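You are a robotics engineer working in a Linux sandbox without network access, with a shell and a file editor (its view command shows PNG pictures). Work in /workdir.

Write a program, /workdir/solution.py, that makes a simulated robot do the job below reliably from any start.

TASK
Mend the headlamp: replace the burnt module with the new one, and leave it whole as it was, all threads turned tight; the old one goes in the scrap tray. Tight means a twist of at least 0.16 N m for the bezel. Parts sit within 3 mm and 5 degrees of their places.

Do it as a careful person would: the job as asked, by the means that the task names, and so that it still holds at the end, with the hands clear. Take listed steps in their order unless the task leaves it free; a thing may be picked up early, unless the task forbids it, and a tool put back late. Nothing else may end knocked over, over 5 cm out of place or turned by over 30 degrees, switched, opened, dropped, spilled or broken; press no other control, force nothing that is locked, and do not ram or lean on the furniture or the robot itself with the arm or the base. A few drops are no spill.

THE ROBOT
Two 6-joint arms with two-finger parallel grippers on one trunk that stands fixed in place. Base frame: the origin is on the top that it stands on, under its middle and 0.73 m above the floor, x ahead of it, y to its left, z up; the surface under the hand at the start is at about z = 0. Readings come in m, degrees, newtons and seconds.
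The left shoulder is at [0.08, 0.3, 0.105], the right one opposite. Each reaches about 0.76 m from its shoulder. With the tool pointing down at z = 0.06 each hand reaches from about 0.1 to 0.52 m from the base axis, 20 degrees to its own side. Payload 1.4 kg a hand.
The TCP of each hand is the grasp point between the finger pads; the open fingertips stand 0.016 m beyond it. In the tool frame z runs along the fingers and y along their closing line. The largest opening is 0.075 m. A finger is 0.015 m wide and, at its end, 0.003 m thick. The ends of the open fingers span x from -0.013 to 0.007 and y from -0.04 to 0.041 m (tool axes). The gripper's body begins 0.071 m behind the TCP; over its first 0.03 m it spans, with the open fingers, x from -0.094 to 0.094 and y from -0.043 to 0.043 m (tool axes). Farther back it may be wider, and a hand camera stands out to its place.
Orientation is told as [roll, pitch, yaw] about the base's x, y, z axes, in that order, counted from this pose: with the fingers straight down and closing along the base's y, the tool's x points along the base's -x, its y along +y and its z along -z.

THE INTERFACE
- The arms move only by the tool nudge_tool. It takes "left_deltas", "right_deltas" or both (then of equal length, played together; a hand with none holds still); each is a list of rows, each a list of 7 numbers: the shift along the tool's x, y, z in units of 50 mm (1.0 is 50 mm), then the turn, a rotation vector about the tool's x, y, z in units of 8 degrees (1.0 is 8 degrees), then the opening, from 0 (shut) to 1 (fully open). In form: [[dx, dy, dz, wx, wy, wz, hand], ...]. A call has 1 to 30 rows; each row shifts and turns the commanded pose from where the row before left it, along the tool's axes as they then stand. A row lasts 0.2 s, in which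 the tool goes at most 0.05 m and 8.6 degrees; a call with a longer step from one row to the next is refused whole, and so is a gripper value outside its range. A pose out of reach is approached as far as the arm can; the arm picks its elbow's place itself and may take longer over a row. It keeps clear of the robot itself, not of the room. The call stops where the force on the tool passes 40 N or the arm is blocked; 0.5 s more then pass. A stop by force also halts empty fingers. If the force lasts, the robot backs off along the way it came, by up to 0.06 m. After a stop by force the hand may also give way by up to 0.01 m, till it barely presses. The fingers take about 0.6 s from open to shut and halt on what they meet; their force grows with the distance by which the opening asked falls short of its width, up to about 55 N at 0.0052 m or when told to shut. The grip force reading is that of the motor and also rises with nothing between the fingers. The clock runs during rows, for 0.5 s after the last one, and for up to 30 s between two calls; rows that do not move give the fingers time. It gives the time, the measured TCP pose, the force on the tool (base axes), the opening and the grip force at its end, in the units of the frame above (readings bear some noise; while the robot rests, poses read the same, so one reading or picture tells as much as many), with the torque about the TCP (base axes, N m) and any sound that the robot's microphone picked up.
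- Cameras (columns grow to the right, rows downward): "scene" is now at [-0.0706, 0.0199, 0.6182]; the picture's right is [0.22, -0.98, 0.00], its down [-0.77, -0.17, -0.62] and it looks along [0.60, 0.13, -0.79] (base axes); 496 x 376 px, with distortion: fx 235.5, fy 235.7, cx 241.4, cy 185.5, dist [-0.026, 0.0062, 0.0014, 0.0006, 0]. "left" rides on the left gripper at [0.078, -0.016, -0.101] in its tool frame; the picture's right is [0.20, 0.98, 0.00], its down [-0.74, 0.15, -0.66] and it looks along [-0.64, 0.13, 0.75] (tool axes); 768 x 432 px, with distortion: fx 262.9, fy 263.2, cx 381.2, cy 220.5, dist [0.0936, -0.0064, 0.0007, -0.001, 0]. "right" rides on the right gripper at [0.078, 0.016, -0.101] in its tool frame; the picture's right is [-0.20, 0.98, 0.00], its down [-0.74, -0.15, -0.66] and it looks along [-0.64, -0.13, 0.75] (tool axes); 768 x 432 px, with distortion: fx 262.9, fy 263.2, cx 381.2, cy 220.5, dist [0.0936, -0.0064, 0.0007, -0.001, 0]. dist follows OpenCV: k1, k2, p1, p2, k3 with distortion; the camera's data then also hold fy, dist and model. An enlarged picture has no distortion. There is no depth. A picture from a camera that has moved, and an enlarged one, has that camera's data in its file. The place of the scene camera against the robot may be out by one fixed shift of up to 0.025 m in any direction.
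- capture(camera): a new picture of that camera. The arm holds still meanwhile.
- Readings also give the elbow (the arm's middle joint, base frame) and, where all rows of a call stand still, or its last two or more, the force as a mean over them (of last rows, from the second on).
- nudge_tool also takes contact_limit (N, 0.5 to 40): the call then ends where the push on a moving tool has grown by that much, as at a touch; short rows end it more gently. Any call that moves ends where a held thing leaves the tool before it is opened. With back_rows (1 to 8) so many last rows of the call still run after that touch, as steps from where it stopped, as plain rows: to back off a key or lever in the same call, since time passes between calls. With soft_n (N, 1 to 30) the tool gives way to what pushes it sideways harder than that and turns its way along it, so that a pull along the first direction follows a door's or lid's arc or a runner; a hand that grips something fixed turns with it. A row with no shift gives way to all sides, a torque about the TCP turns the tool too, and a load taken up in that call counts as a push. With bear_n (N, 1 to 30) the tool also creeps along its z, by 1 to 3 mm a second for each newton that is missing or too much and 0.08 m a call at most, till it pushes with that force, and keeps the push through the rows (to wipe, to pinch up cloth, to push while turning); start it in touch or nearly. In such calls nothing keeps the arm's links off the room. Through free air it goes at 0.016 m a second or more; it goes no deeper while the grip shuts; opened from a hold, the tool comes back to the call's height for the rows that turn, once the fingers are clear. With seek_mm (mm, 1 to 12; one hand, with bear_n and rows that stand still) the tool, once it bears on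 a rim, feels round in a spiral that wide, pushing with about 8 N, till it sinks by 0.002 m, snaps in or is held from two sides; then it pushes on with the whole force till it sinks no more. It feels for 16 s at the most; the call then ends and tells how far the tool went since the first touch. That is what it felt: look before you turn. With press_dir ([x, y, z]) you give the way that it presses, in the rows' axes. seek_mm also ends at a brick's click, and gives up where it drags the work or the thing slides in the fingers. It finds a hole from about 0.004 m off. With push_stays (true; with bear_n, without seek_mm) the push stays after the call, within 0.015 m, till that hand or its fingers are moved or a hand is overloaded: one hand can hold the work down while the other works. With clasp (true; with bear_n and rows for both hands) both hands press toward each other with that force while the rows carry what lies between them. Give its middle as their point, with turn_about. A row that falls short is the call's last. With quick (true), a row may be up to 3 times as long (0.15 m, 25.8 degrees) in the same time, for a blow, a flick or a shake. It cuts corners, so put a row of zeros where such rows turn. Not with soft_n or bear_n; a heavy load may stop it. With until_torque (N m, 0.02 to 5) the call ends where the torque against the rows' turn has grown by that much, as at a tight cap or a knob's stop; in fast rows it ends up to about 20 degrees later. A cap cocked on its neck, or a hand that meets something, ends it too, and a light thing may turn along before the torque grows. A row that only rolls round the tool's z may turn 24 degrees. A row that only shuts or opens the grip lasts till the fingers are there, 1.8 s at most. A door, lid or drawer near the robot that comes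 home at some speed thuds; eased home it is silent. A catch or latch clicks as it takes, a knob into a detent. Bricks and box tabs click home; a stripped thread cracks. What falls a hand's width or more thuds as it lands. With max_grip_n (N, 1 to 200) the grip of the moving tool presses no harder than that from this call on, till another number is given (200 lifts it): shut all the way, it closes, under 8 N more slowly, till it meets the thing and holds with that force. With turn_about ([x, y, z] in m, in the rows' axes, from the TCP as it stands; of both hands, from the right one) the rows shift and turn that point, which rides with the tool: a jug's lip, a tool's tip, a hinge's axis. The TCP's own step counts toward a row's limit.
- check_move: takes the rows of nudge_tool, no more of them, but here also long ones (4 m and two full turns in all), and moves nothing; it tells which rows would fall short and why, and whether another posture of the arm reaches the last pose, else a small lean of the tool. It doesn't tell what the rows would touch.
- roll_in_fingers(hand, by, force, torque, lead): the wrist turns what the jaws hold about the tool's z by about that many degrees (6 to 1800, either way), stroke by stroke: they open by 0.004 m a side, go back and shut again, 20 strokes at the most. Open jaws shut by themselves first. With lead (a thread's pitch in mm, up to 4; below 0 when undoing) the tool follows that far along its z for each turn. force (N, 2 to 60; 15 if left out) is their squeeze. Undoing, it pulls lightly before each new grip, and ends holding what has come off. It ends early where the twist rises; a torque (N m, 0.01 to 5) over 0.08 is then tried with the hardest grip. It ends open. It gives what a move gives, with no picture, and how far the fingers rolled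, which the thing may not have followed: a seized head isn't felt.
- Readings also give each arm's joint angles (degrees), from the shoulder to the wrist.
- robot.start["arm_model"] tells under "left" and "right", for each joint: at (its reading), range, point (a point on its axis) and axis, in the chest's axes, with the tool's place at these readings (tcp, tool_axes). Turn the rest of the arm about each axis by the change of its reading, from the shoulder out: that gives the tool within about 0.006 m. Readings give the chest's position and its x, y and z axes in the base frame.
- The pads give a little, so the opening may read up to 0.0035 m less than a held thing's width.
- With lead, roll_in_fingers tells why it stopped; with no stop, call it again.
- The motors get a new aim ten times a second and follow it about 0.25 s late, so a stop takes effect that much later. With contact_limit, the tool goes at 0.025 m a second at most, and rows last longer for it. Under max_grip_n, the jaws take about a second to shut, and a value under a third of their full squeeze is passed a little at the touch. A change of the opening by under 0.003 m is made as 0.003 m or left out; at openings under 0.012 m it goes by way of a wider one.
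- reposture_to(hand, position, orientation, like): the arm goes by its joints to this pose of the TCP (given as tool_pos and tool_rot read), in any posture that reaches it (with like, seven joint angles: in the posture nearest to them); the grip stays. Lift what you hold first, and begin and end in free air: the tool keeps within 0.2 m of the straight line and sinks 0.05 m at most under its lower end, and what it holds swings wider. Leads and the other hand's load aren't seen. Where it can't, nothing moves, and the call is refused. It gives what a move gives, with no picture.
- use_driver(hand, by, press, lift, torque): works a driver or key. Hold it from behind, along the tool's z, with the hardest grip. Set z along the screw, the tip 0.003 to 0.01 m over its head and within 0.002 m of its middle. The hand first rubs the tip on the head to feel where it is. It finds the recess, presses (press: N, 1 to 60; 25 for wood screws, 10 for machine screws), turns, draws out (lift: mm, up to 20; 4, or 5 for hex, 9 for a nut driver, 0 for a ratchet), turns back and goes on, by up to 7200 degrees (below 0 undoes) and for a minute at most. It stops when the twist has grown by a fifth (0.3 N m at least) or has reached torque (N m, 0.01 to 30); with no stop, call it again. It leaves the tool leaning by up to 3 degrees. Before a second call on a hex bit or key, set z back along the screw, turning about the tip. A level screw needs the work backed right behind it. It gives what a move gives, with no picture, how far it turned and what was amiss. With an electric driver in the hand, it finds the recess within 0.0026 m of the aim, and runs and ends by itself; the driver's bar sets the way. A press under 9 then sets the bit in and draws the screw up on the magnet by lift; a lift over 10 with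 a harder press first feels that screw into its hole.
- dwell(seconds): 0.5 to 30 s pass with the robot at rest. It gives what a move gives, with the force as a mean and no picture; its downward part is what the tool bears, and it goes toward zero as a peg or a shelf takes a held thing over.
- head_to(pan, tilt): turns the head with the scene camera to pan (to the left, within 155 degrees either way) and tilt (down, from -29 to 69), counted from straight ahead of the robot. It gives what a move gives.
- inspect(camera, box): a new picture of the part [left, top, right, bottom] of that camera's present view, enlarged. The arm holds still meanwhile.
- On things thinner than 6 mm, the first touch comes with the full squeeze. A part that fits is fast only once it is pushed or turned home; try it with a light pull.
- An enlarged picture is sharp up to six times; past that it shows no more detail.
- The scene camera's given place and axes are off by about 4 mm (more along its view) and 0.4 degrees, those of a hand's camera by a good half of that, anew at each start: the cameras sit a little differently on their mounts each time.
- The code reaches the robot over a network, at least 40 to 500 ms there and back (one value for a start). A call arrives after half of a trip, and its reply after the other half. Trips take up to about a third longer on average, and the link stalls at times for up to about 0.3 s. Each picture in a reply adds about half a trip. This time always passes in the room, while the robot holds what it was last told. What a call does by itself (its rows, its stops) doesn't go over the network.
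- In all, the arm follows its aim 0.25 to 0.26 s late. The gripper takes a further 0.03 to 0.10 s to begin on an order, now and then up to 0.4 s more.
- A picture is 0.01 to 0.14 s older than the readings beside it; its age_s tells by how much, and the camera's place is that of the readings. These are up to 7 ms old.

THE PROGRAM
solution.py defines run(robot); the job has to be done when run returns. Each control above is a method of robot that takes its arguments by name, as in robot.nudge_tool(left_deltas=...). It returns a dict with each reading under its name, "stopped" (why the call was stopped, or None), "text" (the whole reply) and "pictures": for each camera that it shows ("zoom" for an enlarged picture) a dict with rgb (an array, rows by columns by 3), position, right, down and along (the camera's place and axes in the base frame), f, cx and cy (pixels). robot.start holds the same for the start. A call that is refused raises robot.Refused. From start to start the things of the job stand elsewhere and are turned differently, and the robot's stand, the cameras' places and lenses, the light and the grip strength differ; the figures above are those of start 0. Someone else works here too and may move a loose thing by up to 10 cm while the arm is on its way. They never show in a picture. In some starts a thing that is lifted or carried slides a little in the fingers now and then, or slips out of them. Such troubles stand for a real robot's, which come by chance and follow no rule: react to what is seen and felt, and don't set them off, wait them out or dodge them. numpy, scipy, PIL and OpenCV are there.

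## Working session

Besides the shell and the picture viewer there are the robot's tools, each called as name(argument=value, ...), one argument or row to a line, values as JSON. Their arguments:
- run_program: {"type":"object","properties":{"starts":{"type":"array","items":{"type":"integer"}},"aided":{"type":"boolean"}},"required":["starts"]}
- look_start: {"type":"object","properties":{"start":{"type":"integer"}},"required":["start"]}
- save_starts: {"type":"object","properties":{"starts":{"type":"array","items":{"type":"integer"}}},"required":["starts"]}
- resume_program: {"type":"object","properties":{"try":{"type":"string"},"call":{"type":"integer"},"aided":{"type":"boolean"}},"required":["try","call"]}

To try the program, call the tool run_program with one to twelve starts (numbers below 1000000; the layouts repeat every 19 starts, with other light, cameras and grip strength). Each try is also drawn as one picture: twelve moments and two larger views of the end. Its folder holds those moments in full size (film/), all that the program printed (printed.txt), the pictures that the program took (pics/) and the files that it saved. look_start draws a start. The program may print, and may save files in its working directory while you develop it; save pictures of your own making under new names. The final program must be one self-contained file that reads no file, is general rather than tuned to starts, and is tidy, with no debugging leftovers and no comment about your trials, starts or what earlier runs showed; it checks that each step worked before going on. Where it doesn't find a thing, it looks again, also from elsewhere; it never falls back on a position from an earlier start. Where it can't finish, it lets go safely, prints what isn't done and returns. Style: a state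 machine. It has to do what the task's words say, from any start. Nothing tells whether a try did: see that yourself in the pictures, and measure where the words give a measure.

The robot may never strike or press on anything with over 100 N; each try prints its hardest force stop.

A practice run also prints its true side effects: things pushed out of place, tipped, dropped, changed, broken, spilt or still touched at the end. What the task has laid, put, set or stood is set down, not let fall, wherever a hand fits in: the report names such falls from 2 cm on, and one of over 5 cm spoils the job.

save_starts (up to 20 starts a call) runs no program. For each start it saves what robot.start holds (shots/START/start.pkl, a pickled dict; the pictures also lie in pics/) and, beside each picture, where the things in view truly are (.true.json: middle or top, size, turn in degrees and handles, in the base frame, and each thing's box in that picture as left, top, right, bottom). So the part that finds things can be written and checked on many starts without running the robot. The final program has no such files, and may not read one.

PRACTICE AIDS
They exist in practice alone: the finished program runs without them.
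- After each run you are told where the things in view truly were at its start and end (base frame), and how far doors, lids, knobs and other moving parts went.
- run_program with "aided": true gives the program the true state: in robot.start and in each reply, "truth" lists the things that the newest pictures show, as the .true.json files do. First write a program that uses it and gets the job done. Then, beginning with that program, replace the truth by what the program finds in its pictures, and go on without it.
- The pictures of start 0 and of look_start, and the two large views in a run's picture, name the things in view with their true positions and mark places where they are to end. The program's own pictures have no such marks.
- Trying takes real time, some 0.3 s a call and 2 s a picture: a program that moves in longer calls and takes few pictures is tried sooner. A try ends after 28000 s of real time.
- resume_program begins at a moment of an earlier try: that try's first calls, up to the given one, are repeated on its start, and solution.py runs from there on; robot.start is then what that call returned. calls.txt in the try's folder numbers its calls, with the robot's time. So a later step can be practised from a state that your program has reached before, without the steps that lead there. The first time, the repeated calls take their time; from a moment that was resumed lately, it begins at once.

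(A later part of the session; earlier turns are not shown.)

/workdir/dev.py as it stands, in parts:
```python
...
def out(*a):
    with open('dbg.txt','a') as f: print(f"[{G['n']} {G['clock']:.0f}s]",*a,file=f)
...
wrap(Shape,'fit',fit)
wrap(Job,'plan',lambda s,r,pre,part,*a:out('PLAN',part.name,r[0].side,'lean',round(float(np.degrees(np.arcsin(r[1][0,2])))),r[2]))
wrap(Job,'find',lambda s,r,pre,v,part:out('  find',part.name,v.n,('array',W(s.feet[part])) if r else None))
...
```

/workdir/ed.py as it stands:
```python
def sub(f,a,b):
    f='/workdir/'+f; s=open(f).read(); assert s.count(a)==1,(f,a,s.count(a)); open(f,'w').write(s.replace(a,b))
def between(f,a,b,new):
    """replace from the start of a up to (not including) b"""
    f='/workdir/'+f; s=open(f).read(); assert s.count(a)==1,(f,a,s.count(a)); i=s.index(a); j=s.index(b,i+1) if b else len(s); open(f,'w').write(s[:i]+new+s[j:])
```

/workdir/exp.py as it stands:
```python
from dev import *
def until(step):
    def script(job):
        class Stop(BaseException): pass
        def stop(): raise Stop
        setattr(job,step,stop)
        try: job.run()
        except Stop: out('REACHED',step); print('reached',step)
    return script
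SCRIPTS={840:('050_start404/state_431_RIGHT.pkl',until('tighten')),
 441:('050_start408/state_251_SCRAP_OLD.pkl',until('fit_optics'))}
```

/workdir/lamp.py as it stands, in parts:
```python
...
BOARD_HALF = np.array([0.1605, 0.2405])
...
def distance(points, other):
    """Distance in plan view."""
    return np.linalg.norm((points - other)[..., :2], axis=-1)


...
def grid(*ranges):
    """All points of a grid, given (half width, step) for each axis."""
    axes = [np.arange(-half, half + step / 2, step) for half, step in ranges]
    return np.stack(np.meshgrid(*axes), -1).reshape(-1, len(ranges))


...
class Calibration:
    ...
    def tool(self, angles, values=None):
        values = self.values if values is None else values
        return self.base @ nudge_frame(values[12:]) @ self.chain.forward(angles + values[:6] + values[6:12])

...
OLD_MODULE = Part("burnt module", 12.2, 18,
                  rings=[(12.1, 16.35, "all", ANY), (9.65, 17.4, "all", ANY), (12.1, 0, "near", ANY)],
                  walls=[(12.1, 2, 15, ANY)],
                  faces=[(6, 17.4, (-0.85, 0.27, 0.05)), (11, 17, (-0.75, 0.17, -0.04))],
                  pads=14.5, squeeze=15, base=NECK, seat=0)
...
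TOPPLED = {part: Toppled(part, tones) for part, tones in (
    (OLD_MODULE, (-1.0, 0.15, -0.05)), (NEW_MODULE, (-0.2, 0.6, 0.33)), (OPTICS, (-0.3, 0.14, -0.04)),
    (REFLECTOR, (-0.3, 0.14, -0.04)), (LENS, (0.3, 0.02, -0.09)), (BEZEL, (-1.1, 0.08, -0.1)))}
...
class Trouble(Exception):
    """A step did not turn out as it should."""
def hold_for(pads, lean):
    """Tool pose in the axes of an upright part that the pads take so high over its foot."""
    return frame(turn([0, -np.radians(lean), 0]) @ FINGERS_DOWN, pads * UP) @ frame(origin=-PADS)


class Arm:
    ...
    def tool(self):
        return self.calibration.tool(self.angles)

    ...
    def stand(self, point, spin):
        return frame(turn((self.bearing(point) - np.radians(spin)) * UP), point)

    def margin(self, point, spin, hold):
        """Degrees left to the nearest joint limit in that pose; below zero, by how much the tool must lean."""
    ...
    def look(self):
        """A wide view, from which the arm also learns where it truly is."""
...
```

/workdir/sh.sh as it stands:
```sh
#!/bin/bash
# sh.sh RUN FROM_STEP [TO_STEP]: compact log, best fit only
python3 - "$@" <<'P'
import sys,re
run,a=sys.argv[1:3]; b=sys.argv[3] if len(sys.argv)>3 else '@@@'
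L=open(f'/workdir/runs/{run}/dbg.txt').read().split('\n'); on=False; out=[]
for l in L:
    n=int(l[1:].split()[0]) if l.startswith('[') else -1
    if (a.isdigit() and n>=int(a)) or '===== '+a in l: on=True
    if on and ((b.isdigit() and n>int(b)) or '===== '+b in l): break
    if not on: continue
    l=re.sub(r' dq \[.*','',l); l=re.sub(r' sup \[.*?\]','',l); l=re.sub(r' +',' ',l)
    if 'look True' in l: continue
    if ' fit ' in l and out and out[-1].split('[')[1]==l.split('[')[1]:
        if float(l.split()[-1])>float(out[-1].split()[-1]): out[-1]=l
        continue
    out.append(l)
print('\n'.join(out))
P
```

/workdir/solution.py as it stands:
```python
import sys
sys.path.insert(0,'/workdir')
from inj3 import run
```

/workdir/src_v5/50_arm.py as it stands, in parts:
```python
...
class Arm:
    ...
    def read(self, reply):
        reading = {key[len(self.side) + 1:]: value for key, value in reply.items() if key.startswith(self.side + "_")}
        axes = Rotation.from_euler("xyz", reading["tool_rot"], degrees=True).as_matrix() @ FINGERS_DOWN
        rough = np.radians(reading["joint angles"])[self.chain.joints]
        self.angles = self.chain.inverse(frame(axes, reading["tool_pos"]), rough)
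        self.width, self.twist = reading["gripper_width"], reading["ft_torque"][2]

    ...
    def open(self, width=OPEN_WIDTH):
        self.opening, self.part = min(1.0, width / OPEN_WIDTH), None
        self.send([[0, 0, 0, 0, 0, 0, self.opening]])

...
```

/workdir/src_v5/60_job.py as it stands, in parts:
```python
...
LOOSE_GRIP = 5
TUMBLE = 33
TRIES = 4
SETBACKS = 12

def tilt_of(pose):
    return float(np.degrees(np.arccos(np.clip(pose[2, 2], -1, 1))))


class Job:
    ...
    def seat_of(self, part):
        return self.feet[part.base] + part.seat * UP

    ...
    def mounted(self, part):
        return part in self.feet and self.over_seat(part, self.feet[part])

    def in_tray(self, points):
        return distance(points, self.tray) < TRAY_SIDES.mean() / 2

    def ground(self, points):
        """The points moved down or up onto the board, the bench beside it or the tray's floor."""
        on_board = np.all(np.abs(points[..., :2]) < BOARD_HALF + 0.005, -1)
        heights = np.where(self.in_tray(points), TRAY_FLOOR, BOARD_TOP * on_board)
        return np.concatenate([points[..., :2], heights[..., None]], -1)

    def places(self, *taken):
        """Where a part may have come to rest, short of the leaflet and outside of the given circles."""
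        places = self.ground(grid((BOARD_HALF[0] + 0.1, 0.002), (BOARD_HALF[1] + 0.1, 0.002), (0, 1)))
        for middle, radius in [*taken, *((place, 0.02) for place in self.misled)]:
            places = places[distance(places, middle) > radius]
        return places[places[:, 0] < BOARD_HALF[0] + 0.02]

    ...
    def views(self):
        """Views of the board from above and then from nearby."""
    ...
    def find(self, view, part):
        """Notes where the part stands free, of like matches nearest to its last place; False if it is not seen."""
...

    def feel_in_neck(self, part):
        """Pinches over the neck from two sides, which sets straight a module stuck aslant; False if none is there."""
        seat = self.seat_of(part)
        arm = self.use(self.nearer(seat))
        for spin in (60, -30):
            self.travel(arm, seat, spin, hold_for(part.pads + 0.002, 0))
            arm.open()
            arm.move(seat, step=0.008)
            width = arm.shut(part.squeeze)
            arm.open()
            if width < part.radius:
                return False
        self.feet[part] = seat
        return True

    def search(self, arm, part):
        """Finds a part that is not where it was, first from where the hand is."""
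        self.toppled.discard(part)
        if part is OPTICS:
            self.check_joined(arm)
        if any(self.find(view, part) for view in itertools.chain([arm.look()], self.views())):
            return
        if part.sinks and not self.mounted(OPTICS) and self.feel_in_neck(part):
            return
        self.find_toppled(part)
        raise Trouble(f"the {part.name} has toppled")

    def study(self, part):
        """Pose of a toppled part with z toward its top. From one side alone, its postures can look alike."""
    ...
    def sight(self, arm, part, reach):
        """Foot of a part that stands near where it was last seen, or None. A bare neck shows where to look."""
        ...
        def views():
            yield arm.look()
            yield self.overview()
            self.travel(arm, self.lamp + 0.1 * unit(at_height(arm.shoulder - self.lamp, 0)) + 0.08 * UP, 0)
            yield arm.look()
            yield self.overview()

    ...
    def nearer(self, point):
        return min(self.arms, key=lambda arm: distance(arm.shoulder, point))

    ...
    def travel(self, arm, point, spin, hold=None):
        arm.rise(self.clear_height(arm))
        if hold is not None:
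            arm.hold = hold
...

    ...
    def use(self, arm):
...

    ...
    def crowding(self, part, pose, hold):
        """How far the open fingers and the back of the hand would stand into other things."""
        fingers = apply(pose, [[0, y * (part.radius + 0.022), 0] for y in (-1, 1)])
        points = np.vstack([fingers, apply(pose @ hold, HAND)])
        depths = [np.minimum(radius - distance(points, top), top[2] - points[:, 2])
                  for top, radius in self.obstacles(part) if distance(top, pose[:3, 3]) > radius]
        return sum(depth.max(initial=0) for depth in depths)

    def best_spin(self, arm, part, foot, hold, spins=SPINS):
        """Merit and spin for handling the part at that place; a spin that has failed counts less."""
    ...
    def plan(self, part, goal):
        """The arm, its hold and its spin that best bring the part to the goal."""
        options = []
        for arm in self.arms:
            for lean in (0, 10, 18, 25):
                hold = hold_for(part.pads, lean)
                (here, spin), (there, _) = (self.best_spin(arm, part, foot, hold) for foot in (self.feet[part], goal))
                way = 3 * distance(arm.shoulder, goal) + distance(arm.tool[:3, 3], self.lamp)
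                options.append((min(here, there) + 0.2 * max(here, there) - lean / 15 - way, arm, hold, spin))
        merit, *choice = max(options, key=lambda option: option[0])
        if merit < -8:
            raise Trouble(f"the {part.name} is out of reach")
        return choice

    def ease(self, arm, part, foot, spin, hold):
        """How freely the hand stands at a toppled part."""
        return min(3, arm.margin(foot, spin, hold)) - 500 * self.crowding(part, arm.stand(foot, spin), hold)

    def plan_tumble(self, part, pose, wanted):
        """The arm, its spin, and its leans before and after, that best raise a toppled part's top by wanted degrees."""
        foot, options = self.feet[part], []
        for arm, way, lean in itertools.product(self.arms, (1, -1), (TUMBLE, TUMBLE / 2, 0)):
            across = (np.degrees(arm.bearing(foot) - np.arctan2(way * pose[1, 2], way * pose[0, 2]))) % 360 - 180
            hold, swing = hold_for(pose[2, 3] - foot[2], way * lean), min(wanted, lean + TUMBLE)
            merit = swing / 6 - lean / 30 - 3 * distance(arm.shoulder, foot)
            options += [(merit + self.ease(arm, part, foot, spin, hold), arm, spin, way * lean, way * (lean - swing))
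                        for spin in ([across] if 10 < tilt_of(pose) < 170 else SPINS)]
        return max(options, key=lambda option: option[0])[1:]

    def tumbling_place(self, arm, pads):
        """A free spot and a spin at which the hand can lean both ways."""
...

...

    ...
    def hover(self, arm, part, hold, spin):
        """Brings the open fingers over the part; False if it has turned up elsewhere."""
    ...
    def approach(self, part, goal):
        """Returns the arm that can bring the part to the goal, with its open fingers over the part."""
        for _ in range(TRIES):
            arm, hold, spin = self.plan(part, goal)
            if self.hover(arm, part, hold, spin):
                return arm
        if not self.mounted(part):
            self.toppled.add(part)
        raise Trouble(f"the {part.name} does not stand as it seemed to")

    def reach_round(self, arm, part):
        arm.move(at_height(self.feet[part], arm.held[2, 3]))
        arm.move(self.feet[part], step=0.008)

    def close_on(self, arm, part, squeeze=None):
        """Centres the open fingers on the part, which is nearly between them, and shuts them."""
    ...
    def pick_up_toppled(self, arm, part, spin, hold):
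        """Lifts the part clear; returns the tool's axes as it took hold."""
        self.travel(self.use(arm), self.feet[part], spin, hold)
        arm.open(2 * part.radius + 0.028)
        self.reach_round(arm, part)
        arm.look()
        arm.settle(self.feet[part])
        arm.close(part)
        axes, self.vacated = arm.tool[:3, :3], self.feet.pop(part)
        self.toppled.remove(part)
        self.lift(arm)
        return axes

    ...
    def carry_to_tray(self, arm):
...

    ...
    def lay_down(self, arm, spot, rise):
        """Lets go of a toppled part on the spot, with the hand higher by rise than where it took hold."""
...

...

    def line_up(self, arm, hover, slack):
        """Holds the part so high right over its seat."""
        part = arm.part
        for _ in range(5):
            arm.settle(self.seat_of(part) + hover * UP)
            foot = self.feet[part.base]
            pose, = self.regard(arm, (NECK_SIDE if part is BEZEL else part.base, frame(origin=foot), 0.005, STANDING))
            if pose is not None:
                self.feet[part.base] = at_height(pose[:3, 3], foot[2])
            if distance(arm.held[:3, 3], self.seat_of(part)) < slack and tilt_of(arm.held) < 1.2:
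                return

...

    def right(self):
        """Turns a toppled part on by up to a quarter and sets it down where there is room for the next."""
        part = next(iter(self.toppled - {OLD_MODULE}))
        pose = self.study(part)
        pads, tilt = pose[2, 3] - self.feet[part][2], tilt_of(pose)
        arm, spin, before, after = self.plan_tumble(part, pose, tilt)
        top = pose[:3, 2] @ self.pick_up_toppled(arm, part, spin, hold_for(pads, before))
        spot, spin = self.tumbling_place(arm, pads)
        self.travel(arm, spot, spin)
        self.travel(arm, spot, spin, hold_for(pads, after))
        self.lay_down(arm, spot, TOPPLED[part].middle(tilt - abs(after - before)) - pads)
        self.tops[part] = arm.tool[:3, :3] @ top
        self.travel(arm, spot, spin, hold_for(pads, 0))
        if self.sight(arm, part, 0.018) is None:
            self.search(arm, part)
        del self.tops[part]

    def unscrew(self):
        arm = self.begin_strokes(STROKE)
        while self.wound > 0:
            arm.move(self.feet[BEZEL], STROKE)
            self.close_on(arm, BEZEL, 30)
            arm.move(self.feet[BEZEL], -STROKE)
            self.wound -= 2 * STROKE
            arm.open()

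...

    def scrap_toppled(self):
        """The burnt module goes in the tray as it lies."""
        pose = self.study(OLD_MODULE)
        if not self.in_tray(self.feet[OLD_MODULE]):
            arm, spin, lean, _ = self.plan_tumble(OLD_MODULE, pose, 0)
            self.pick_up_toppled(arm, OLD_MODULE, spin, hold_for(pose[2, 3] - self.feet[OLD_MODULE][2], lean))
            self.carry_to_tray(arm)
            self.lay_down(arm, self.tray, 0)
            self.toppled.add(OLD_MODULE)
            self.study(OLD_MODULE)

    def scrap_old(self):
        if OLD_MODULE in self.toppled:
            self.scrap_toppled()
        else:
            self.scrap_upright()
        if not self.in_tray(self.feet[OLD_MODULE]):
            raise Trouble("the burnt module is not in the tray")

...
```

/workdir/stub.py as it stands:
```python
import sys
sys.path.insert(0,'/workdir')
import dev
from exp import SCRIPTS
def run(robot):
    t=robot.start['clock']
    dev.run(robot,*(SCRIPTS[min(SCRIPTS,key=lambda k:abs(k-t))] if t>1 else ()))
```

```bash
cd /workdir; PYTHONPATH=. python3 - <<'E'
from ed import *
f='src/60_job.py'
sub(f,'''        """Where a part may have come to rest, short of the leaflet and outside of the given circles."""
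        places = self.ground(grid((BOARD_HALF[0] + 0.1, 0.002), (BOARD_HALF[1] + 0.1, 0.002), (0, 1)))
        for middle, radius in [*taken, *((place, 0.02) for place in self.misled)]:
''','''        """Where a part may have come to rest between the robot and the leaflet, outside of the given circles."""
        places = self.ground(grid((BOARD_HALF[0] + 0.1, 0.002), (BOARD_HALF[1] + 0.1, 0.002), (0, 1)))
        body = [(point, 0.12) for arm in self.arms for point in (arm.shoulder, arm.trunk)]
        for middle, radius in [*taken, *body, *((place, 0.02) for place in self.misled)]:
''')
sub(f,'''    def feel_in_neck(self, part):''','''    def see_on_seat(self, part):
        """Looks whether the part has fallen back onto its seat."""
        foot, seat = self.feet[part], self.seat_of(part)
        arm = self.use(self.nearer(seat))
        self.feet[part] = seat
        self.travel(arm, seat, 0, hold_for(part.pads, 0))
        seen = self.sight(arm, part, 0.008) is not None
        if not seen:
            self.feet[part] = foot
        return seen

    def feel_in_neck(self, part):''')
sub(f,'''        if any(self.find(view, part) for view in itertools.chain([arm.look()], self.views())):
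            return
''','''        if self.find(arm.look(), part) or not part.sinks and self.see_on_seat(part):
            return
        if any(self.find(view, part) for view in self.views()):
            return
''')
sub(f,'''        """The arm, its hold and its spin that best bring the part to the goal."""''','''        """Merit, arm, hold and spin of the best way to bring the part to the goal."""''')
sub(f,'''        merit, *choice = max(options, key=lambda option: option[0])
        if merit < -8:
            raise Trouble(f"the {part.name} is out of reach")
        return choice
''','''        return max(options, key=lambda option: option[0])
''')
sub(f,'''        """Returns the arm that can bring the part to the goal, with its open fingers over the part."""
        for _ in range(TRIES):
            arm, hold, spin = self.plan(part, goal)
            if self.hover(arm, part, hold, spin):
                return arm
        if not self.mounted(part):
            self.toppled.add(part)
        raise Trouble(f"the {part.name} does not stand as it seemed to")
''','''        """Returns the arm that can bring the part to the goal, with its open fingers over the part.

        A part that cannot be taken so is treated as toppled: it is studied closely and moved to a better place.
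        """
        for _ in range(TRIES):
            merit, arm, hold, spin = self.plan(part, goal)
            if merit < BEYOND_REACH:
                break
            if self.hover(arm, part, hold, spin):
                return arm
        if not self.mounted(part):
            self.toppled.add(part)
        raise Trouble(f"the {part.name} cannot be taken where it seemed to stand")
''')
sub(f,'TUMBLE = 33\n','TUMBLE = 33\nBEYOND_REACH = -8\n')
between(f,'    def right(self):','    def unscrew(self):','''    def right(self):
        part = next(iter(self.toppled - {OLD_MODULE}))
        self.tumble(part, self.study(part))

''')
sub(f,'''    def line_up(self, arm, hover, slack):''','''    def tumble(self, part, pose):
        """Turns a toppled part on by up to a quarter and sets it down where there is room for the next."""
        pads, tilt = pose[2, 3] - self.feet[part][2], tilt_of(pose)
        arm, spin, before, after = self.plan_tumble(part, pose, tilt)
        top = pose[:3, 2] @ self.pick_up_toppled(arm, part, spin, hold_for(pads, before))
        spot, spin = self.tumbling_place(arm, pads)
        self.travel(arm, spot, spin)
        self.travel(arm, spot, spin, hold_for(pads, after))
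        self.lay_down(arm, spot, TOPPLED[part].middle(tilt - abs(after - before)) - pads)
        self.tops[part] = arm.tool[:3, :3] @ top
        self.travel(arm, spot, spin, hold_for(pads, 0))
        if self.sight(arm, part, 0.018) is None:
            self.search(arm, part)
        del self.tops[part]

    def line_up(self, arm, hover, slack):''')
between(f,'    def scrap_toppled(self):','    def scrap_old(self):','''    def scrap_toppled(self):
        """The burnt module goes in the tray as it lies, if the hand that can take it also gets there."""
        pose = self.study(OLD_MODULE)
        if self.in_tray(self.feet[OLD_MODULE]):
            return
        arm, spin, lean, _ = self.plan_tumble(OLD_MODULE, pose, 0)
        hold = hold_for(pose[2, 3] - self.feet[OLD_MODULE][2], lean)
        if self.best_spin(arm, OLD_MODULE, self.tray, hold)[0] < 2 * BEYOND_REACH:
            return self.tumble(OLD_MODULE, pose)
        self.pick_up_toppled(arm, OLD_MODULE, spin, hold)
        self.carry_to_tray(arm)
        self.lay_down(arm, self.tray, 0)
        self.toppled.add(OLD_MODULE)
        self.study(OLD_MODULE)

''')
sub('dev.py',"out('PLAN',part.name,r[0].side,'lean',round(float(np.degrees(np.arcsin(r[1][0,2])))),r[2])","out('PLAN',part.name,r[1].side,'lean',round(float(np.degrees(np.arcsin(r[2][0,2])))),r[3],round(r[0],1))")
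E
python3 build.py; awk 'length>120' lamp.py; python3 -c "import dev"; for s in 415 416 418 421; do grep "=====" runs/053_start$s/dbg.txt | head -9 | tr '\n' ' '; echo; done
```

```text
[0 0s] ===== SURVEY [21 33s] ===== UNSCREW [80 179s] ===== PARK_BEZEL [114 224s] ===== PARK_OPTICS [145 257s] ===== SCRAP_OLD [175 300s] ===== RECOVER [176 301s] ===== SCRAP_OLD [186 319s] ===== RECOVER [186 319s] ===== SCRAP_OLD 
[0 0s] ===== SURVEY [23 34s] ===== UNSCREW [94 188s] ===== PARK_BEZEL [123 229s] ===== RECOVER [124 230s] ===== PARK_OPTICS [160 264s] ===== SCRAP_OLD [184 292s] ===== RECOVER [185 294s] ===== SCRAP_OLD [196 307s] ===== RECOVER 
[0 0s] ===== SURVEY [21 29s] ===== UNSCREW [83 161s] ===== PARK_BEZEL [162 241s] ===== RECOVER [163 242s] ===== JOIN_OPTICS [225 347s] ===== RECOVER [225 347s] ===== RIGHT [249 403s] ===== RECOVER [249 403s] ===== JOIN_OPTICS 
[0 0s] ===== SURVEY [22 30s] ===== UNSCREW [87 167s] ===== PARK_BEZEL [166 248s] ===== RECOVER [167 248s] ===== JOIN_OPTICS [189 287s] ===== RECOVER [189 287s] ===== RIGHT [206 334s] ===== RECOVER [207 335s] ===== RIGHT 
```

```bash
cd /workdir; ls runs/053_start421/state_3*; python3 - <<'E'
s=open('exp.py').read(); s=s[:s.index('SCRIPTS=')]+'''SCRIPTS={300:('053_start415/state_175_RECOVER.pkl',until('fit_new')),
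 292:('053_start416/state_184_RECOVER.pkl',until('fit_new')),
 241:('053_start418/state_162_RECOVER.pkl',until('scrap_old')),
 527:('053_start421/state_320_RECOVER.pkl',until('fit_new'))}
'''
open('exp.py','w').write(s)
E
cp stub.py solution.py
```

```text
runs/053_start421/state_301_SCRAP_OLD.pkl
runs/053_start421/state_320_RECOVER.pkl
runs/053_start421/state_321_SCRAP_OLD.pkl
runs/053_start421/state_335_RECOVER.pkl
runs/053_start421/state_335_SCRAP_OLD.pkl
runs/053_start421/state_336_RECOVER.pkl
runs/053_start421/state_336_SCRAP_OLD.pkl
runs/053_start421/state_337_RECOVER.pkl
runs/053_start421/state_337_SCRAP_OLD.pkl
runs/053_start421/state_338_RECOVER.pkl
runs/053_start421/state_338_SCRAP_OLD.pkl
runs/053_start421/state_339_RECOVER.pkl
runs/053_start421/state_339_SCRAP_OLD.pkl
runs/053_start421/state_340_RECOVER.pkl
runs/053_start421/state_340_SCRAP_OLD.pkl
runs/053_start421/state_341_RECOVER.pkl
runs/053_start421/state_341_SCRAP_OLD.pkl
runs/053_start421/state_342_RECOVER.pkl
runs/053_start421/state_342_SCRAP_OLD.pkl
runs/053_start421/state_343_RECOVER.pkl
runs/053_start421/state_343_SCRAP_OLD.pkl
runs/053_start421/state_344_RECOVER.pkl
runs/053_start421/state_344_SCRAP_OLD.pkl
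runs/053_start421/state_345_RECOVER.pkl
runs/053_start421/state_345_SCRAP_OLD.pkl
runs/053_start421/state_346_RECOVER.pkl
```

resume_program(
  try="053_start415",
  call=175,
  aided=true,
)

```text
start 415: the program ran to its end; ended at 509 s after 91 calls; force stops 0; side effects: none; picture: runs/054_start415/film.png
truly, at the start (base frame, m): new module middle [0.436, -0.279, 0.023], turned -108.0 degrees; lens middle [0.32, -0.1, 0.08], turned -90.0 degrees; bezel middle [0.32, -0.1, 0.067], turned -90.0 degrees; scrap tray top [0.415, 0.085, 0.016], turned -90.0 degrees; headlamp board middle [0.365, -0.1, 0.012], turned -90.0 degrees; headlamp body middle [0.319, -0.1, 0.031], turned -90.0 degrees; scrap tray middle [0.415, 0.085, 0.022], turned -90.0 degrees; headlamp leaflet middle [0.633, -0.1, 0.133], turned -90.0 degrees
truly, at the end (base frame, m): new module middle [0.436, -0.279, 0.023], turned -108.0 degrees; reflector middle [0.241, -0.021, 0.024], turned -68.0 degrees; lens middle [0.242, -0.021, 0.037], turned -68.0 degrees; bezel middle [0.24, -0.181, 0.036], turned 25.0 degrees; burnt module middle [0.405, 0.09, 0.028], turned 89.0 degrees; scrap tray top [0.415, 0.085, 0.016], turned -90.0 degrees; scrap tray middle [0.415, 0.085, 0.022], turned -90.0 degrees; headlamp board middle [0.365, -0.1, 0.012], turned -90.0 degrees; headlamp body middle [0.319, -0.1, 0.031], turned -89.0 degrees; headlamp leaflet middle [0.633, -0.1, 0.133], turned -90.0 degrees
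Trying to put the burnt module in the scrap tray: the burnt module cannot be taken where it seemed to stand.
Trying to put the burnt module in the scrap tray: the burnt module does not lie where it seemed to.
Trying to put the burnt module in the scrap tray: the burnt module has toppled.
reached fit_new
```

resume_program(
  try="053_start416",
  call=184,
  aided=true,
)

```text
start 416: the program ran to its end; ended at 538 s after 116 calls; force stops 0; side effects: none; picture: runs/055_start416/film.png
truly, at the start (base frame, m): new module middle [0.456, -0.082, 0.023], turned 136.0 degrees; lens middle [0.32, 0.0, 0.08], turned -90.0 degrees; bezel middle [0.32, 0.0, 0.067], turned -90.0 degrees; scrap tray top [0.415, 0.185, 0.016], turned -90.0 degrees; scrap tray middle [0.415, 0.185, 0.022], turned -90.0 degrees; headlamp board middle [0.365, 0.0, 0.012], turned -90.0 degrees; headlamp body middle [0.319, 0.0, 0.031], turned -90.0 degrees; headlamp leaflet middle [0.633, 0.0, 0.133], turned -90.0 degrees
truly, at the end (base frame, m): new module middle [0.456, -0.082, 0.023], turned 136.0 degrees; reflector middle [0.24, 0.16, 0.024], turned -78.0 degrees; lens middle [0.241, 0.16, 0.037], turned -75.0 degrees; bezel middle [0.253, 0.065, 0.036], turned 39.0 degrees; burnt module middle [0.414, 0.181, 0.028], turned 163.0 degrees; scrap tray top [0.415, 0.185, 0.016], turned -90.0 degrees; scrap tray middle [0.415, 0.185, 0.022], turned -90.0 degrees; headlamp board middle [0.365, 0.0, 0.012], turned -90.0 degrees; headlamp body middle [0.319, 0.0, 0.031], turned -89.0 degrees; headlamp leaflet middle [0.633, 0.0, 0.133], turned -90.0 degrees
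Trying to put the burnt module in the scrap tray: the burnt module cannot be taken where it seemed to stand.
Trying to put the burnt module in the scrap tray: the burnt module does not lie where it seemed to.
Trying to put the burnt module in the scrap tray: the burnt module cannot be taken where it seemed to stand.
Trying to put the burnt module in the scrap tray: the burnt module has toppled.
reached fit_new
```

resume_program(
  try="053_start418",
  call=162,
  aided=true,
)

```text
start 418: the program ran to its end; ended at 315 s after 86 calls; force stops 0; side effects: none; picture: runs/056_start418/film.png
truly, at the start (base frame, m): new module middle [0.402, -0.144, 0.023], turned 163.0 degrees; lens middle [0.32, -0.1, 0.08], turned -90.0 degrees; bezel middle [0.32, -0.1, 0.067], turned -90.0 degrees; scrap tray top [0.415, 0.085, 0.016], turned -90.0 degrees; headlamp board middle [0.365, -0.1, 0.012], turned -90.0 degrees; headlamp body middle [0.319, -0.1, 0.031], turned -90.0 degrees; scrap tray middle [0.415, 0.085, 0.022], turned -90.0 degrees; headlamp leaflet middle [0.633, -0.1, 0.133], turned -90.0 degrees
truly, at the end (base frame, m): new module middle [0.402, -0.144, 0.023], turned 163.0 degrees; reflector middle [0.243, -0.022, 0.024], turned -69.0 degrees; lens middle [0.243, -0.022, 0.037], turned -67.0 degrees; bezel middle [0.24, -0.181, 0.036], turned 23.0 degrees; burnt module middle [0.32, -0.101, 0.054], turned -88.0 degrees; scrap tray top [0.415, 0.085, 0.016], turned -90.0 degrees; headlamp body middle [0.319, -0.1, 0.031], turned -89.0 degrees; headlamp board middle [0.365, -0.1, 0.012], turned -90.0 degrees; scrap tray middle [0.415, 0.085, 0.022], turned -90.0 degrees; headlamp leaflet middle [0.633, -0.1,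 0.133], turned -90.0 degrees
reached scrap_old
```

resume_program(
  try="053_start421",
  call=320,
  aided=true,
)

```text
start 421: the program ran to its end; ended at 1035 s after 224 calls; force stops 0; side effects: none; picture: runs/057_start421/film.png
truly, at the start (base frame, m): new module middle [0.386, -0.207, 0.023], turned 118.0 degrees; lens middle [0.27, -0.05, 0.08], turned -90.0 degrees; bezel middle [0.27, -0.05, 0.067], turned -90.0 degrees; scrap tray top [0.374, -0.081, 0.016], turned -142.0 degrees; scrap tray middle [0.374, -0.081, 0.022], turned -142.0 degrees; headlamp board middle [0.315, -0.05, 0.012], turned -90.0 degrees; headlamp body middle [0.269, -0.05, 0.031], turned -90.0 degrees; headlamp leaflet middle [0.583, -0.05, 0.133], turned -90.0 degrees
truly, at the end (base frame, m): new module middle [0.386, -0.207, 0.023], turned 118.0 degrees; reflector middle [0.329, -0.246, 0.024], turned -144.0 degrees; lens middle [0.329, -0.246, 0.037], turned -131.0 degrees; bezel middle [0.191, -0.132, 0.036], turned -30.0 degrees; burnt module middle [0.375, -0.03, 0.023], turned 31.0 degrees; scrap tray top [0.391, -0.08, 0.016], turned -138.0 degrees; scrap tray middle [0.391, -0.08, 0.022], turned -138.0 degrees; headlamp body middle [0.269, -0.05, 0.031], turned -90.0 degrees; headlamp board middle [0.315, -0.05, 0.012], turned -90.0 degrees; headlamp leaflet middle [0.583, -0.05, 0.133], turned -90.0 degrees
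Trying to put the burnt module in the scrap tray: the burnt module cannot be taken where it seemed to stand.
Trying to put the burnt module in the scrap tray: the right arm stopped (stopped in row 1 (right hand): the held thing left the tool; the commanded pose is now the measured one).
Trying to put the burnt module in the scrap tray: the right arm stopped (stopped in row 1 (right hand): the held thing left the tool; the commanded pose is now the measured one).
Trying to put the burnt module in the scrap tray: the right arm stopped (stopped in row 6 (right hand): the held thing left the tool; the commanded pose is now the measured one).
Trying to put the burnt module in the scrap tray: the burnt module is not between the fingers.
Trying to put the burnt module in the scrap tray: the fingers did not close on the burnt module.
Trying to put the burnt module in the scrap tray: the fingers did not close on the burnt module.
Trying to put the burnt module in the scrap tray: the fingers did not close on the burnt module.
Trying to put the burnt module in the scrap tray: the fingers did not close on the burnt module.
Trying to put the burnt module in the scrap tray: the fingers did not close on the burnt module.
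Trying to put the burnt module in the scrap tray: the fingers did not close on the burnt module.
Trying to put the burnt module in the scrap tray: the fingers did not close on the burnt module.
Not done: put the burnt module in the scrap tray; put in the new module; put back the reflector and lens; put back the bezel; screw the bezel tight; draw the hands clear.
```

```bash
cd /workdir; ./sh.sh 057_start421 1 | grep -E "PLAN.*tumble|close|open|TRUTH (burnt|scrap)|TROUBLE|locate|shake" | cut -c1-150 | sed -n '1,70p'; cat vf.py
```

```text
[321 528s] open r foot [345.2 -71.2 74.3] tilt 0.0 spin -60 err [ 0.2 -0.1 0.2] F [0.5, 0.4, 0.4] tw -0.03 w 0.04 0.0
[323 532s] open r foot [346.5 -74.0 59.5] tilt 0.8 spin 0 err [ 1.7 -2.5 -3.8] F [-0.7, 0.4, 0.5] tw -0.03 w 0.0521 0.0
[331 542s] open r foot [364.2 -32.6 63.9] tilt 0.3 spin 90 err [ 2.8 -3.0 0.6] F [-1.8, -1.6, -0.4] tw 0.01 w 0.0521 0.0
[338 555s] open r foot [363.5 -31.3 60.6] tilt 0.2 spin -90 err [ 2.1 -1.7 -2.7] F [-2.0, -1.9, -0.8] tw -0.03 w 0.0521 0.1
[346 569s] open r foot [365.5 -31.5 61.4] tilt 0.5 spin 30 err [ 1.2 -1.8 -1.8] F [-1.6, -1.0, -1.2] tw 0.06 w 0.0521 0.1
[349 569s] !!!! TROUBLE the burnt module cannot be taken where it seemed to stand
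[357 583s] tumble locate burnt module [363.2 -28.9 22.9] [-28.6 -95.8 0.7] share 0.72
[357 583s] PLAN burnt module right tumble [-30.5 0.0 0.0] top [28.6 95.8 -0.7] at [363.2 -28.9 22.9]
[359 600s] open r foot [364.6 -32.7 61.5] tilt 0.7 spin -31 err [ 1.6 -3.6 -5.5] F [1.3, 1.2, 1.1] tw -0.02 w 0.0521 0.1
[363 606s] shake r foot [365.3 -35.6 24.9] tilt 1.3 spin -31 err [ 1.7 -6.3 12.9] F [-1.0, -0.9, 4.8] tw -0.03 w 0.0521
[364 611s] TRUTH burnt module [368.0 -29.0 7.0] tilt 90 yaw -17.0
[364 611s] TRUTH scrap tray [381.0 -85.0 12.0] tilt 0 yaw -136.0
[364 611s] !!!! TROUBLE the right arm stopped (stopped in row 1 (right hand): the held thing left the tool; the commanded pose is now the measured one
[373 623s] tumble locate burnt module [369.0 -28.3 23.1] [-31.6 -94.9 0.4] share 0.69
[373 623s] PLAN burnt module right tumble [-29.2 0.0 0.0] top [31.6 94.9 -0.4] at [369.0 -28.3 23.1]
[375 641s] open r foot [367.9 -29.6 65.8] tilt 0.3 spin -29 err [-0.9 -1.3 -0.9] F [-0.4, -1.3, -1.0] tw 0.0 w 0.0518 0.1
[379 647s] shake r foot [369.9 -30.5 24.9] tilt 0.9 spin -29 err [ 0.5 -2.3 12.9] F [-1.3, -1.8, 4.0] tw 0.04 w 0.0518
[380 651s] TRUTH burnt module [374.0 -23.0 7.0] tilt 90 yaw -18.0
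[380 651s] TRUTH scrap tray [380.0 -86.0 12.0] tilt 0 yaw -136.0
[380 651s] !!!! TROUBLE the right arm stopped (stopped in row 1 (right hand): the held thing left the tool; the commanded pose is now the measured one
[389 664s] tumble locate burnt module [374.5 -21.4 23.3] [-35.5 -93.4 -3.4] share 0.73
[389 664s] PLAN burnt module right tumble [-26.6 0.0 0.0] top [35.5 93.4 3.4] at [374.5 -21.4 23.3]
[391 682s] open r foot [373.6 -22.1 62.4] tilt 0.8 spin -27 err [-0.9 -0.8 -3.9] F [-0.5, 1.1, -0.3] tw -0.01 w 0.0521 0.1
[395 688s] shake r foot [374.0 -20.3 9.1] tilt 0.4 spin -27 err [-0.3 1.2 -2.9] F [1.0, 1.2, 0.7] tw -0.02 w 0.0521
[396 691s] TRUTH burnt module [374.0 -22.0 7.0] tilt 91 yaw -21.0
[396 691s] TRUTH scrap tray [379.0 -87.0 12.0] tilt 0 yaw -135.0
[396 691s] close r foot [374.0 -20.4 7.6] tilt 0.3 spin -27 err [-0.3 1.1 -4.4] F [2.2, 2.0, 0.2] tw 0.02 w 0.0229 15.6
[397 694s] TRUTH burnt module [370.0 -29.0 12.0] tilt 180 yaw 17.0
[397 694s] !!!! TROUBLE the right arm stopped (stopped in row 6 (right hand): the held thing left the tool; the commanded pose is now the measured one
[398 695s] open r foot [374.9 -20.8 55.6] tilt 0.2 spin -27 err [ 0.3 -0.4 0.1] F [0.3, -0.5, -0.3] tw -0.03 w 0.04 0.1
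[401 698s] open r foot [374.7 -21.3 61.4] tilt 0.2 spin -30 err [ 0.2 -0.9 -1.8] F [1.4, 1.8, -0.5] tw -0.02 w 0.0521 0.0
[407 706s] open r foot [370.7 -28.8 62.0] tilt 0.4 spin 100 err [-0.7 -1.2 -1.3] F [1.6, 1.5, 0.2] tw 0.01 w 0.0521 0.1
[412 712s] shake r foot [368.7 -30.3 9.5] tilt 0.4 spin 100 err [-1.6 -0.4 -2.5] F [-0.1, 0.1, 0.5] tw 0.02 w 0.0521
[414 712s] !!!! TROUBLE the burnt module is not between the fingers
[423 729s] tumble locate burnt module [370.3 -29.2 23.6] [ -2.0 0.5 100.0] share 0.77
[423 729s] PLAN burnt module right tumble [0 0 0] top [ 2.0 -0.5 -100.0] at [370.3 -29.2 23.6]
[425 747s] open r foot [369.2 -30.1 67.3] tilt 0.6 spin 0 err [-1.3 -1.0 1.2] F [-3.0, -2.3, -0.7] tw -0.03 w 0.0521 0.0
[429 753s] shake r foot [369.4 -32.3 19.1] tilt 0.4 spin 0 err [-0.9 -2.9 7.1] F [0.0, -0.8, 2.4] tw -0.02 w 0.0521
[430 758s] TRUTH burnt module [371.0 -30.0 12.0] tilt 180 yaw 18.0
[430 758s] TRUTH scrap tray [380.0 -85.0 12.0] tilt 1 yaw -138.0
[431 759s] TRUTH scrap tray [382.0 -86.0 12.0] tilt 0 yaw -139.0
[431 759s] open r foot [370.8 -29.5 18.0] tilt 0.5 spin 0 err [ 0.3 -0.4 6.0] F [0.7, 1.5, 0.4] tw -0.03 w 0.0521 0.0
[431 759s] !!!! TROUBLE the fingers did not close on the burnt module
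[441 774s] tumble locate burnt module [371.7 -30.0 23.5] [-2.7 3.3 99.9] share 0.82
[441 774s] PLAN burnt module right tumble [0 0 0] top [-2.7 3.3 99.9] at [371.7 -30.0 23.5]
[443 791s] open r foot [374.7 -29.3 65.3] tilt 1.1 spin 0 err [ 2.7 0.4 -1.0] F [-0.4, 0.7, 0.6] tw -0.01 w 0.0521 0.0
[447 797s] TRUTH scrap tray [382.0 -85.0 12.0] tilt 0 yaw -139.0
[447 797s] shake r foot [372.0 -34.3 15.3] tilt 0.8 spin 0 err [ 0.3 -4.0 3.3] F [-0.3, -1.4, 0.9] tw -0.01 w 0.0521
[448 802s] TRUTH burnt module [374.0 -31.0 12.0] tilt 180 yaw 23.0
[448 802s] TRUTH scrap tray [386.0 -84.0 12.0] tilt 1 yaw -138.0
[449 804s] TRUTH scrap tray [386.0 -84.0 12.0] tilt 0 yaw -138.0
[449 804s] open r foot [373.0 -32.6 14.5] tilt 0.6 spin 0 err [ 1.2 -2.4 2.4] F [-0.8, -1.8, 0.1] tw 0.02 w 0.0521 0.0
[449 804s] !!!! TROUBLE the fingers did not close on the burnt module
[459 818s] tumble locate burnt module [374.3 -31.3 23.5] [-4.5 1.4 99.9] share 0.72
[459 818s] PLAN burnt module right tumble [0 0 0] top [ 4.5 -1.4 -99.9] at [374.3 -31.3 23.5]
[461 835s] open r foot [377.4 -29.0 66.0] tilt 1.6 spin 0 err [ 2.7 1.9 -0.1] F [-0.4, -1.1, -0.4] tw -0.02 w 0.0521 0.2
[465 841s] TRUTH scrap tray [386.0 -83.0 12.0] tilt 0 yaw -138.0
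[465 841s] shake r foot [375.6 -32.0 15.1] tilt 0.3 spin 0 err [ 1.2 -0.7 3.1] F [1.7, 1.4, 2.5] tw -0.02 w 0.0521
[466 846s] TRUTH burnt module [374.0 -30.0 12.0] tilt 180 yaw 26.0
[466 846s] TRUTH scrap tray [386.0 -82.0 12.0] tilt 0 yaw -138.0
[467 848s] open r foot [374.8 -30.6 14.7] tilt 0.2 spin 0 err [0.5 0.6 2.7] F [-0.8, -0.5, -0.4] tw 0.0 w 0.0518 0.1
[467 848s] !!!! TROUBLE the fingers did not close on the burnt module
[477 862s] tumble locate burnt module [374.4 -30.2 23.5] [-4.8 0.2 99.9] share 0.75
[477 862s] PLAN burnt module right tumble [0 0 0] top [ 4.8 -0.2 -99.9] at [374.4 -30.2 23.5]
[479 878s] open r foot [376.4 -28.4 65.9] tilt 1.7 spin 0 err [ 1.5 1.4 -0.2] F [-2.0, -1.2, 0.2] tw -0.01 w 0.0518 0.0
[483 884s] TRUTH scrap tray [387.0 -82.0 12.0] tilt 0 yaw -138.0
[483 884s] shake r foot [374.6 -30.4 13.7] tilt 0.2 spin 0 err [ 0.2 -0.2 1.7] F [1.9, 1.7, 2.4] tw 0.02 w 0.0518
[484 890s] TRUTH burnt module [375.0 -30.0 12.0] tilt 180 yaw 31.0
[484 890s] TRUTH scrap tray [388.0 -81.0 12.0] tilt 0 yaw -138.0
[485 891s] TRUTH burnt module [374.0 -30.0 12.0] tilt 179 yaw 31.0
"""python3 vf.py run n1 n2 ... : draws the fits of these calls"""
from t_cal import *
import sys,os,lamp
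SH={s.name:s for s in [*vars(lamp).values(),*lamp.TOPPLED.values()] if isinstance(s,Shape)}
def load(run):
    calls=[l.split() for l in open(f'/workdir/runs/{run}/calls.txt')]; ns=[int(c[0]) for c in calls if c[-1] in('capture','inspect')]
    fs=sorted((f for f in glob.glob(f'/workdir/runs/{run}/pics/*.png') if not os.path.basename(f).startswith('000')),key=lambda f:int(os.path.basename(f).split('_')[0]))
    return dict(zip(ns[len(ns)-len(fs):],fs))
def pic(f):
    p=json.load(open(f[:-4]+'.json')); p['rgb']=cv2.imread(f)[...,::-1]; return p
def view(files,F):
    v=View(pic(files[F['n']])); v.pose=F['cam']; v.hidden=np.resize(np.unpackbits(F["hidden"]),v.hidden.size).reshape(v.hidden.shape).copy(); return v
def draw(v,sh,pose,im=None):
    im=np.clip(v.rgb*(1-.25*v.hidden[...,None]),0,255).astype(np.uint8).copy() if im is None else im
    pts,ways,r=sh.outline(pose,v.pose[:3,3],8); px,n=v.normals(apply(pose,pts),ways@pose[:3,:3].T); f,cl=v.edges(px,n,3,r)
    for p,g,c,s in zip(px,f,cl,v.shows(px)):
        m=np.linalg.norm(p-g)
        if s: cv2.circle(im,tuple(np.round(p*16).astype(int)),16,(0,255,0) if c and m<1 else (255,255,0) if c else (255,0,0),-1,cv2.LINE_AA,4)
    return im
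if __name__=='__main__':
    ims=[]
    for a in sys.argv[1:]:
        if '_' in a: run=a; files=load(run); Fs=pickle.load(open(f'runs/{run}/fits.pkl','rb')); continue
        n=int(a); im=None
        for F in Fs:
            if F['name']!='stays' and F['n']==n: im=draw(view(files,F),SH[F['name']],F['pose'],im)
        ims.append(pic(files[n])['rgb'].copy() if im is None else im)
    mont(ims,'pics/m.png',2)
```

```bash
cd /workdir; PYTHONPATH=. python3 - <<'E'
from ed import *
f='src/60_job.py'
sub(f,'if distance(top, pose[:3, 3]) > radius]','if distance(top, pose[:3, 3]) > 0.7 * radius]')
sub(f,'''        """How freely the hand stands at a toppled part."""
        return min(3, arm.margin(foot, spin, hold)) - 500 * self.crowding(part, arm.stand(foot, spin), hold)
''','''        """How freely the hand stands at a toppled part; a spin that has been tried counts less."""
        crowding = self.crowding(part, arm.stand(foot, spin), hold)
        return min(3, arm.margin(foot, spin, hold)) - 500 * crowding - self.tried[arm, spin]
''')
sub(f,'''        """Lifts the part clear; returns the tool's axes as it took hold."""
''','''        """Lifts the part clear; returns the tool's axes as it took hold."""
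        self.tried[arm, spin] += 1
''')
E
python3 build.py; awk 'length>120' lamp.py; python3 -c "import dev"; grep -n "plan(" t_lay.py | head
```

```text
11:        try: a,h,s=j.plan(part,goal)
```

resume_program(
  try="053_start421",
  call=320,
  aided=true,
)

```text
start 421: the program ran to its end; ended at 768 s after 113 calls; force stops 0; side effects: none; picture: runs/058_start421/film.png
truly, at the start (base frame, m): new module middle [0.386, -0.207, 0.023], turned 118.0 degrees; lens middle [0.27, -0.05, 0.08], turned -90.0 degrees; bezel middle [0.27, -0.05, 0.067], turned -90.0 degrees; scrap tray top [0.374, -0.081, 0.016], turned -142.0 degrees; scrap tray middle [0.374, -0.081, 0.022], turned -142.0 degrees; headlamp board middle [0.315, -0.05, 0.012], turned -90.0 degrees; headlamp body middle [0.269, -0.05, 0.031], turned -90.0 degrees; headlamp leaflet middle [0.583, -0.05, 0.133], turned -90.0 degrees
truly, at the end (base frame, m): new module middle [0.386, -0.207, 0.023], turned 118.0 degrees; reflector middle [0.329, -0.246, 0.024], turned -144.0 degrees; lens middle [0.329, -0.246, 0.037], turned -131.0 degrees; bezel middle [0.191, -0.132, 0.036], turned -30.0 degrees; burnt module middle [0.384, -0.095, 0.028], turned -117.0 degrees; scrap tray top [0.382, -0.094, 0.016], turned -133.0 degrees; scrap tray middle [0.382, -0.094, 0.022], turned -133.0 degrees; headlamp board middle [0.315, -0.05, 0.012], turned -90.0 degrees; headlamp body middle [0.269, -0.05, 0.031], turned -90.0 degrees; headlamp leaflet middle [0.583, -0.05, 0.133], turned -90.0 degrees
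Trying to put the burnt module in the scrap tray: the burnt module cannot be taken where it seemed to stand.
Trying to put the burnt module in the scrap tray: the right arm stopped (stopped in row 1 (right hand): the held thing left the tool; the commanded pose is now the measured one).
Trying to put the burnt module in the scrap tray: the right arm stopped (stopped in row 1 (right hand): the held thing left the tool; the commanded pose is now the measured one).
Trying to put the burnt module in the scrap tray: the right arm stopped (stopped in row 1 (right hand): the held thing left the tool; the commanded pose is now the measured one).
reached fit_new
```

```bash
cd /workdir; cp -r src src_v6
printf "import sys\nsys.path.insert(0,'/workdir')\nfrom inj3 import run\n" > solution.py
```

```text
(no output)
```

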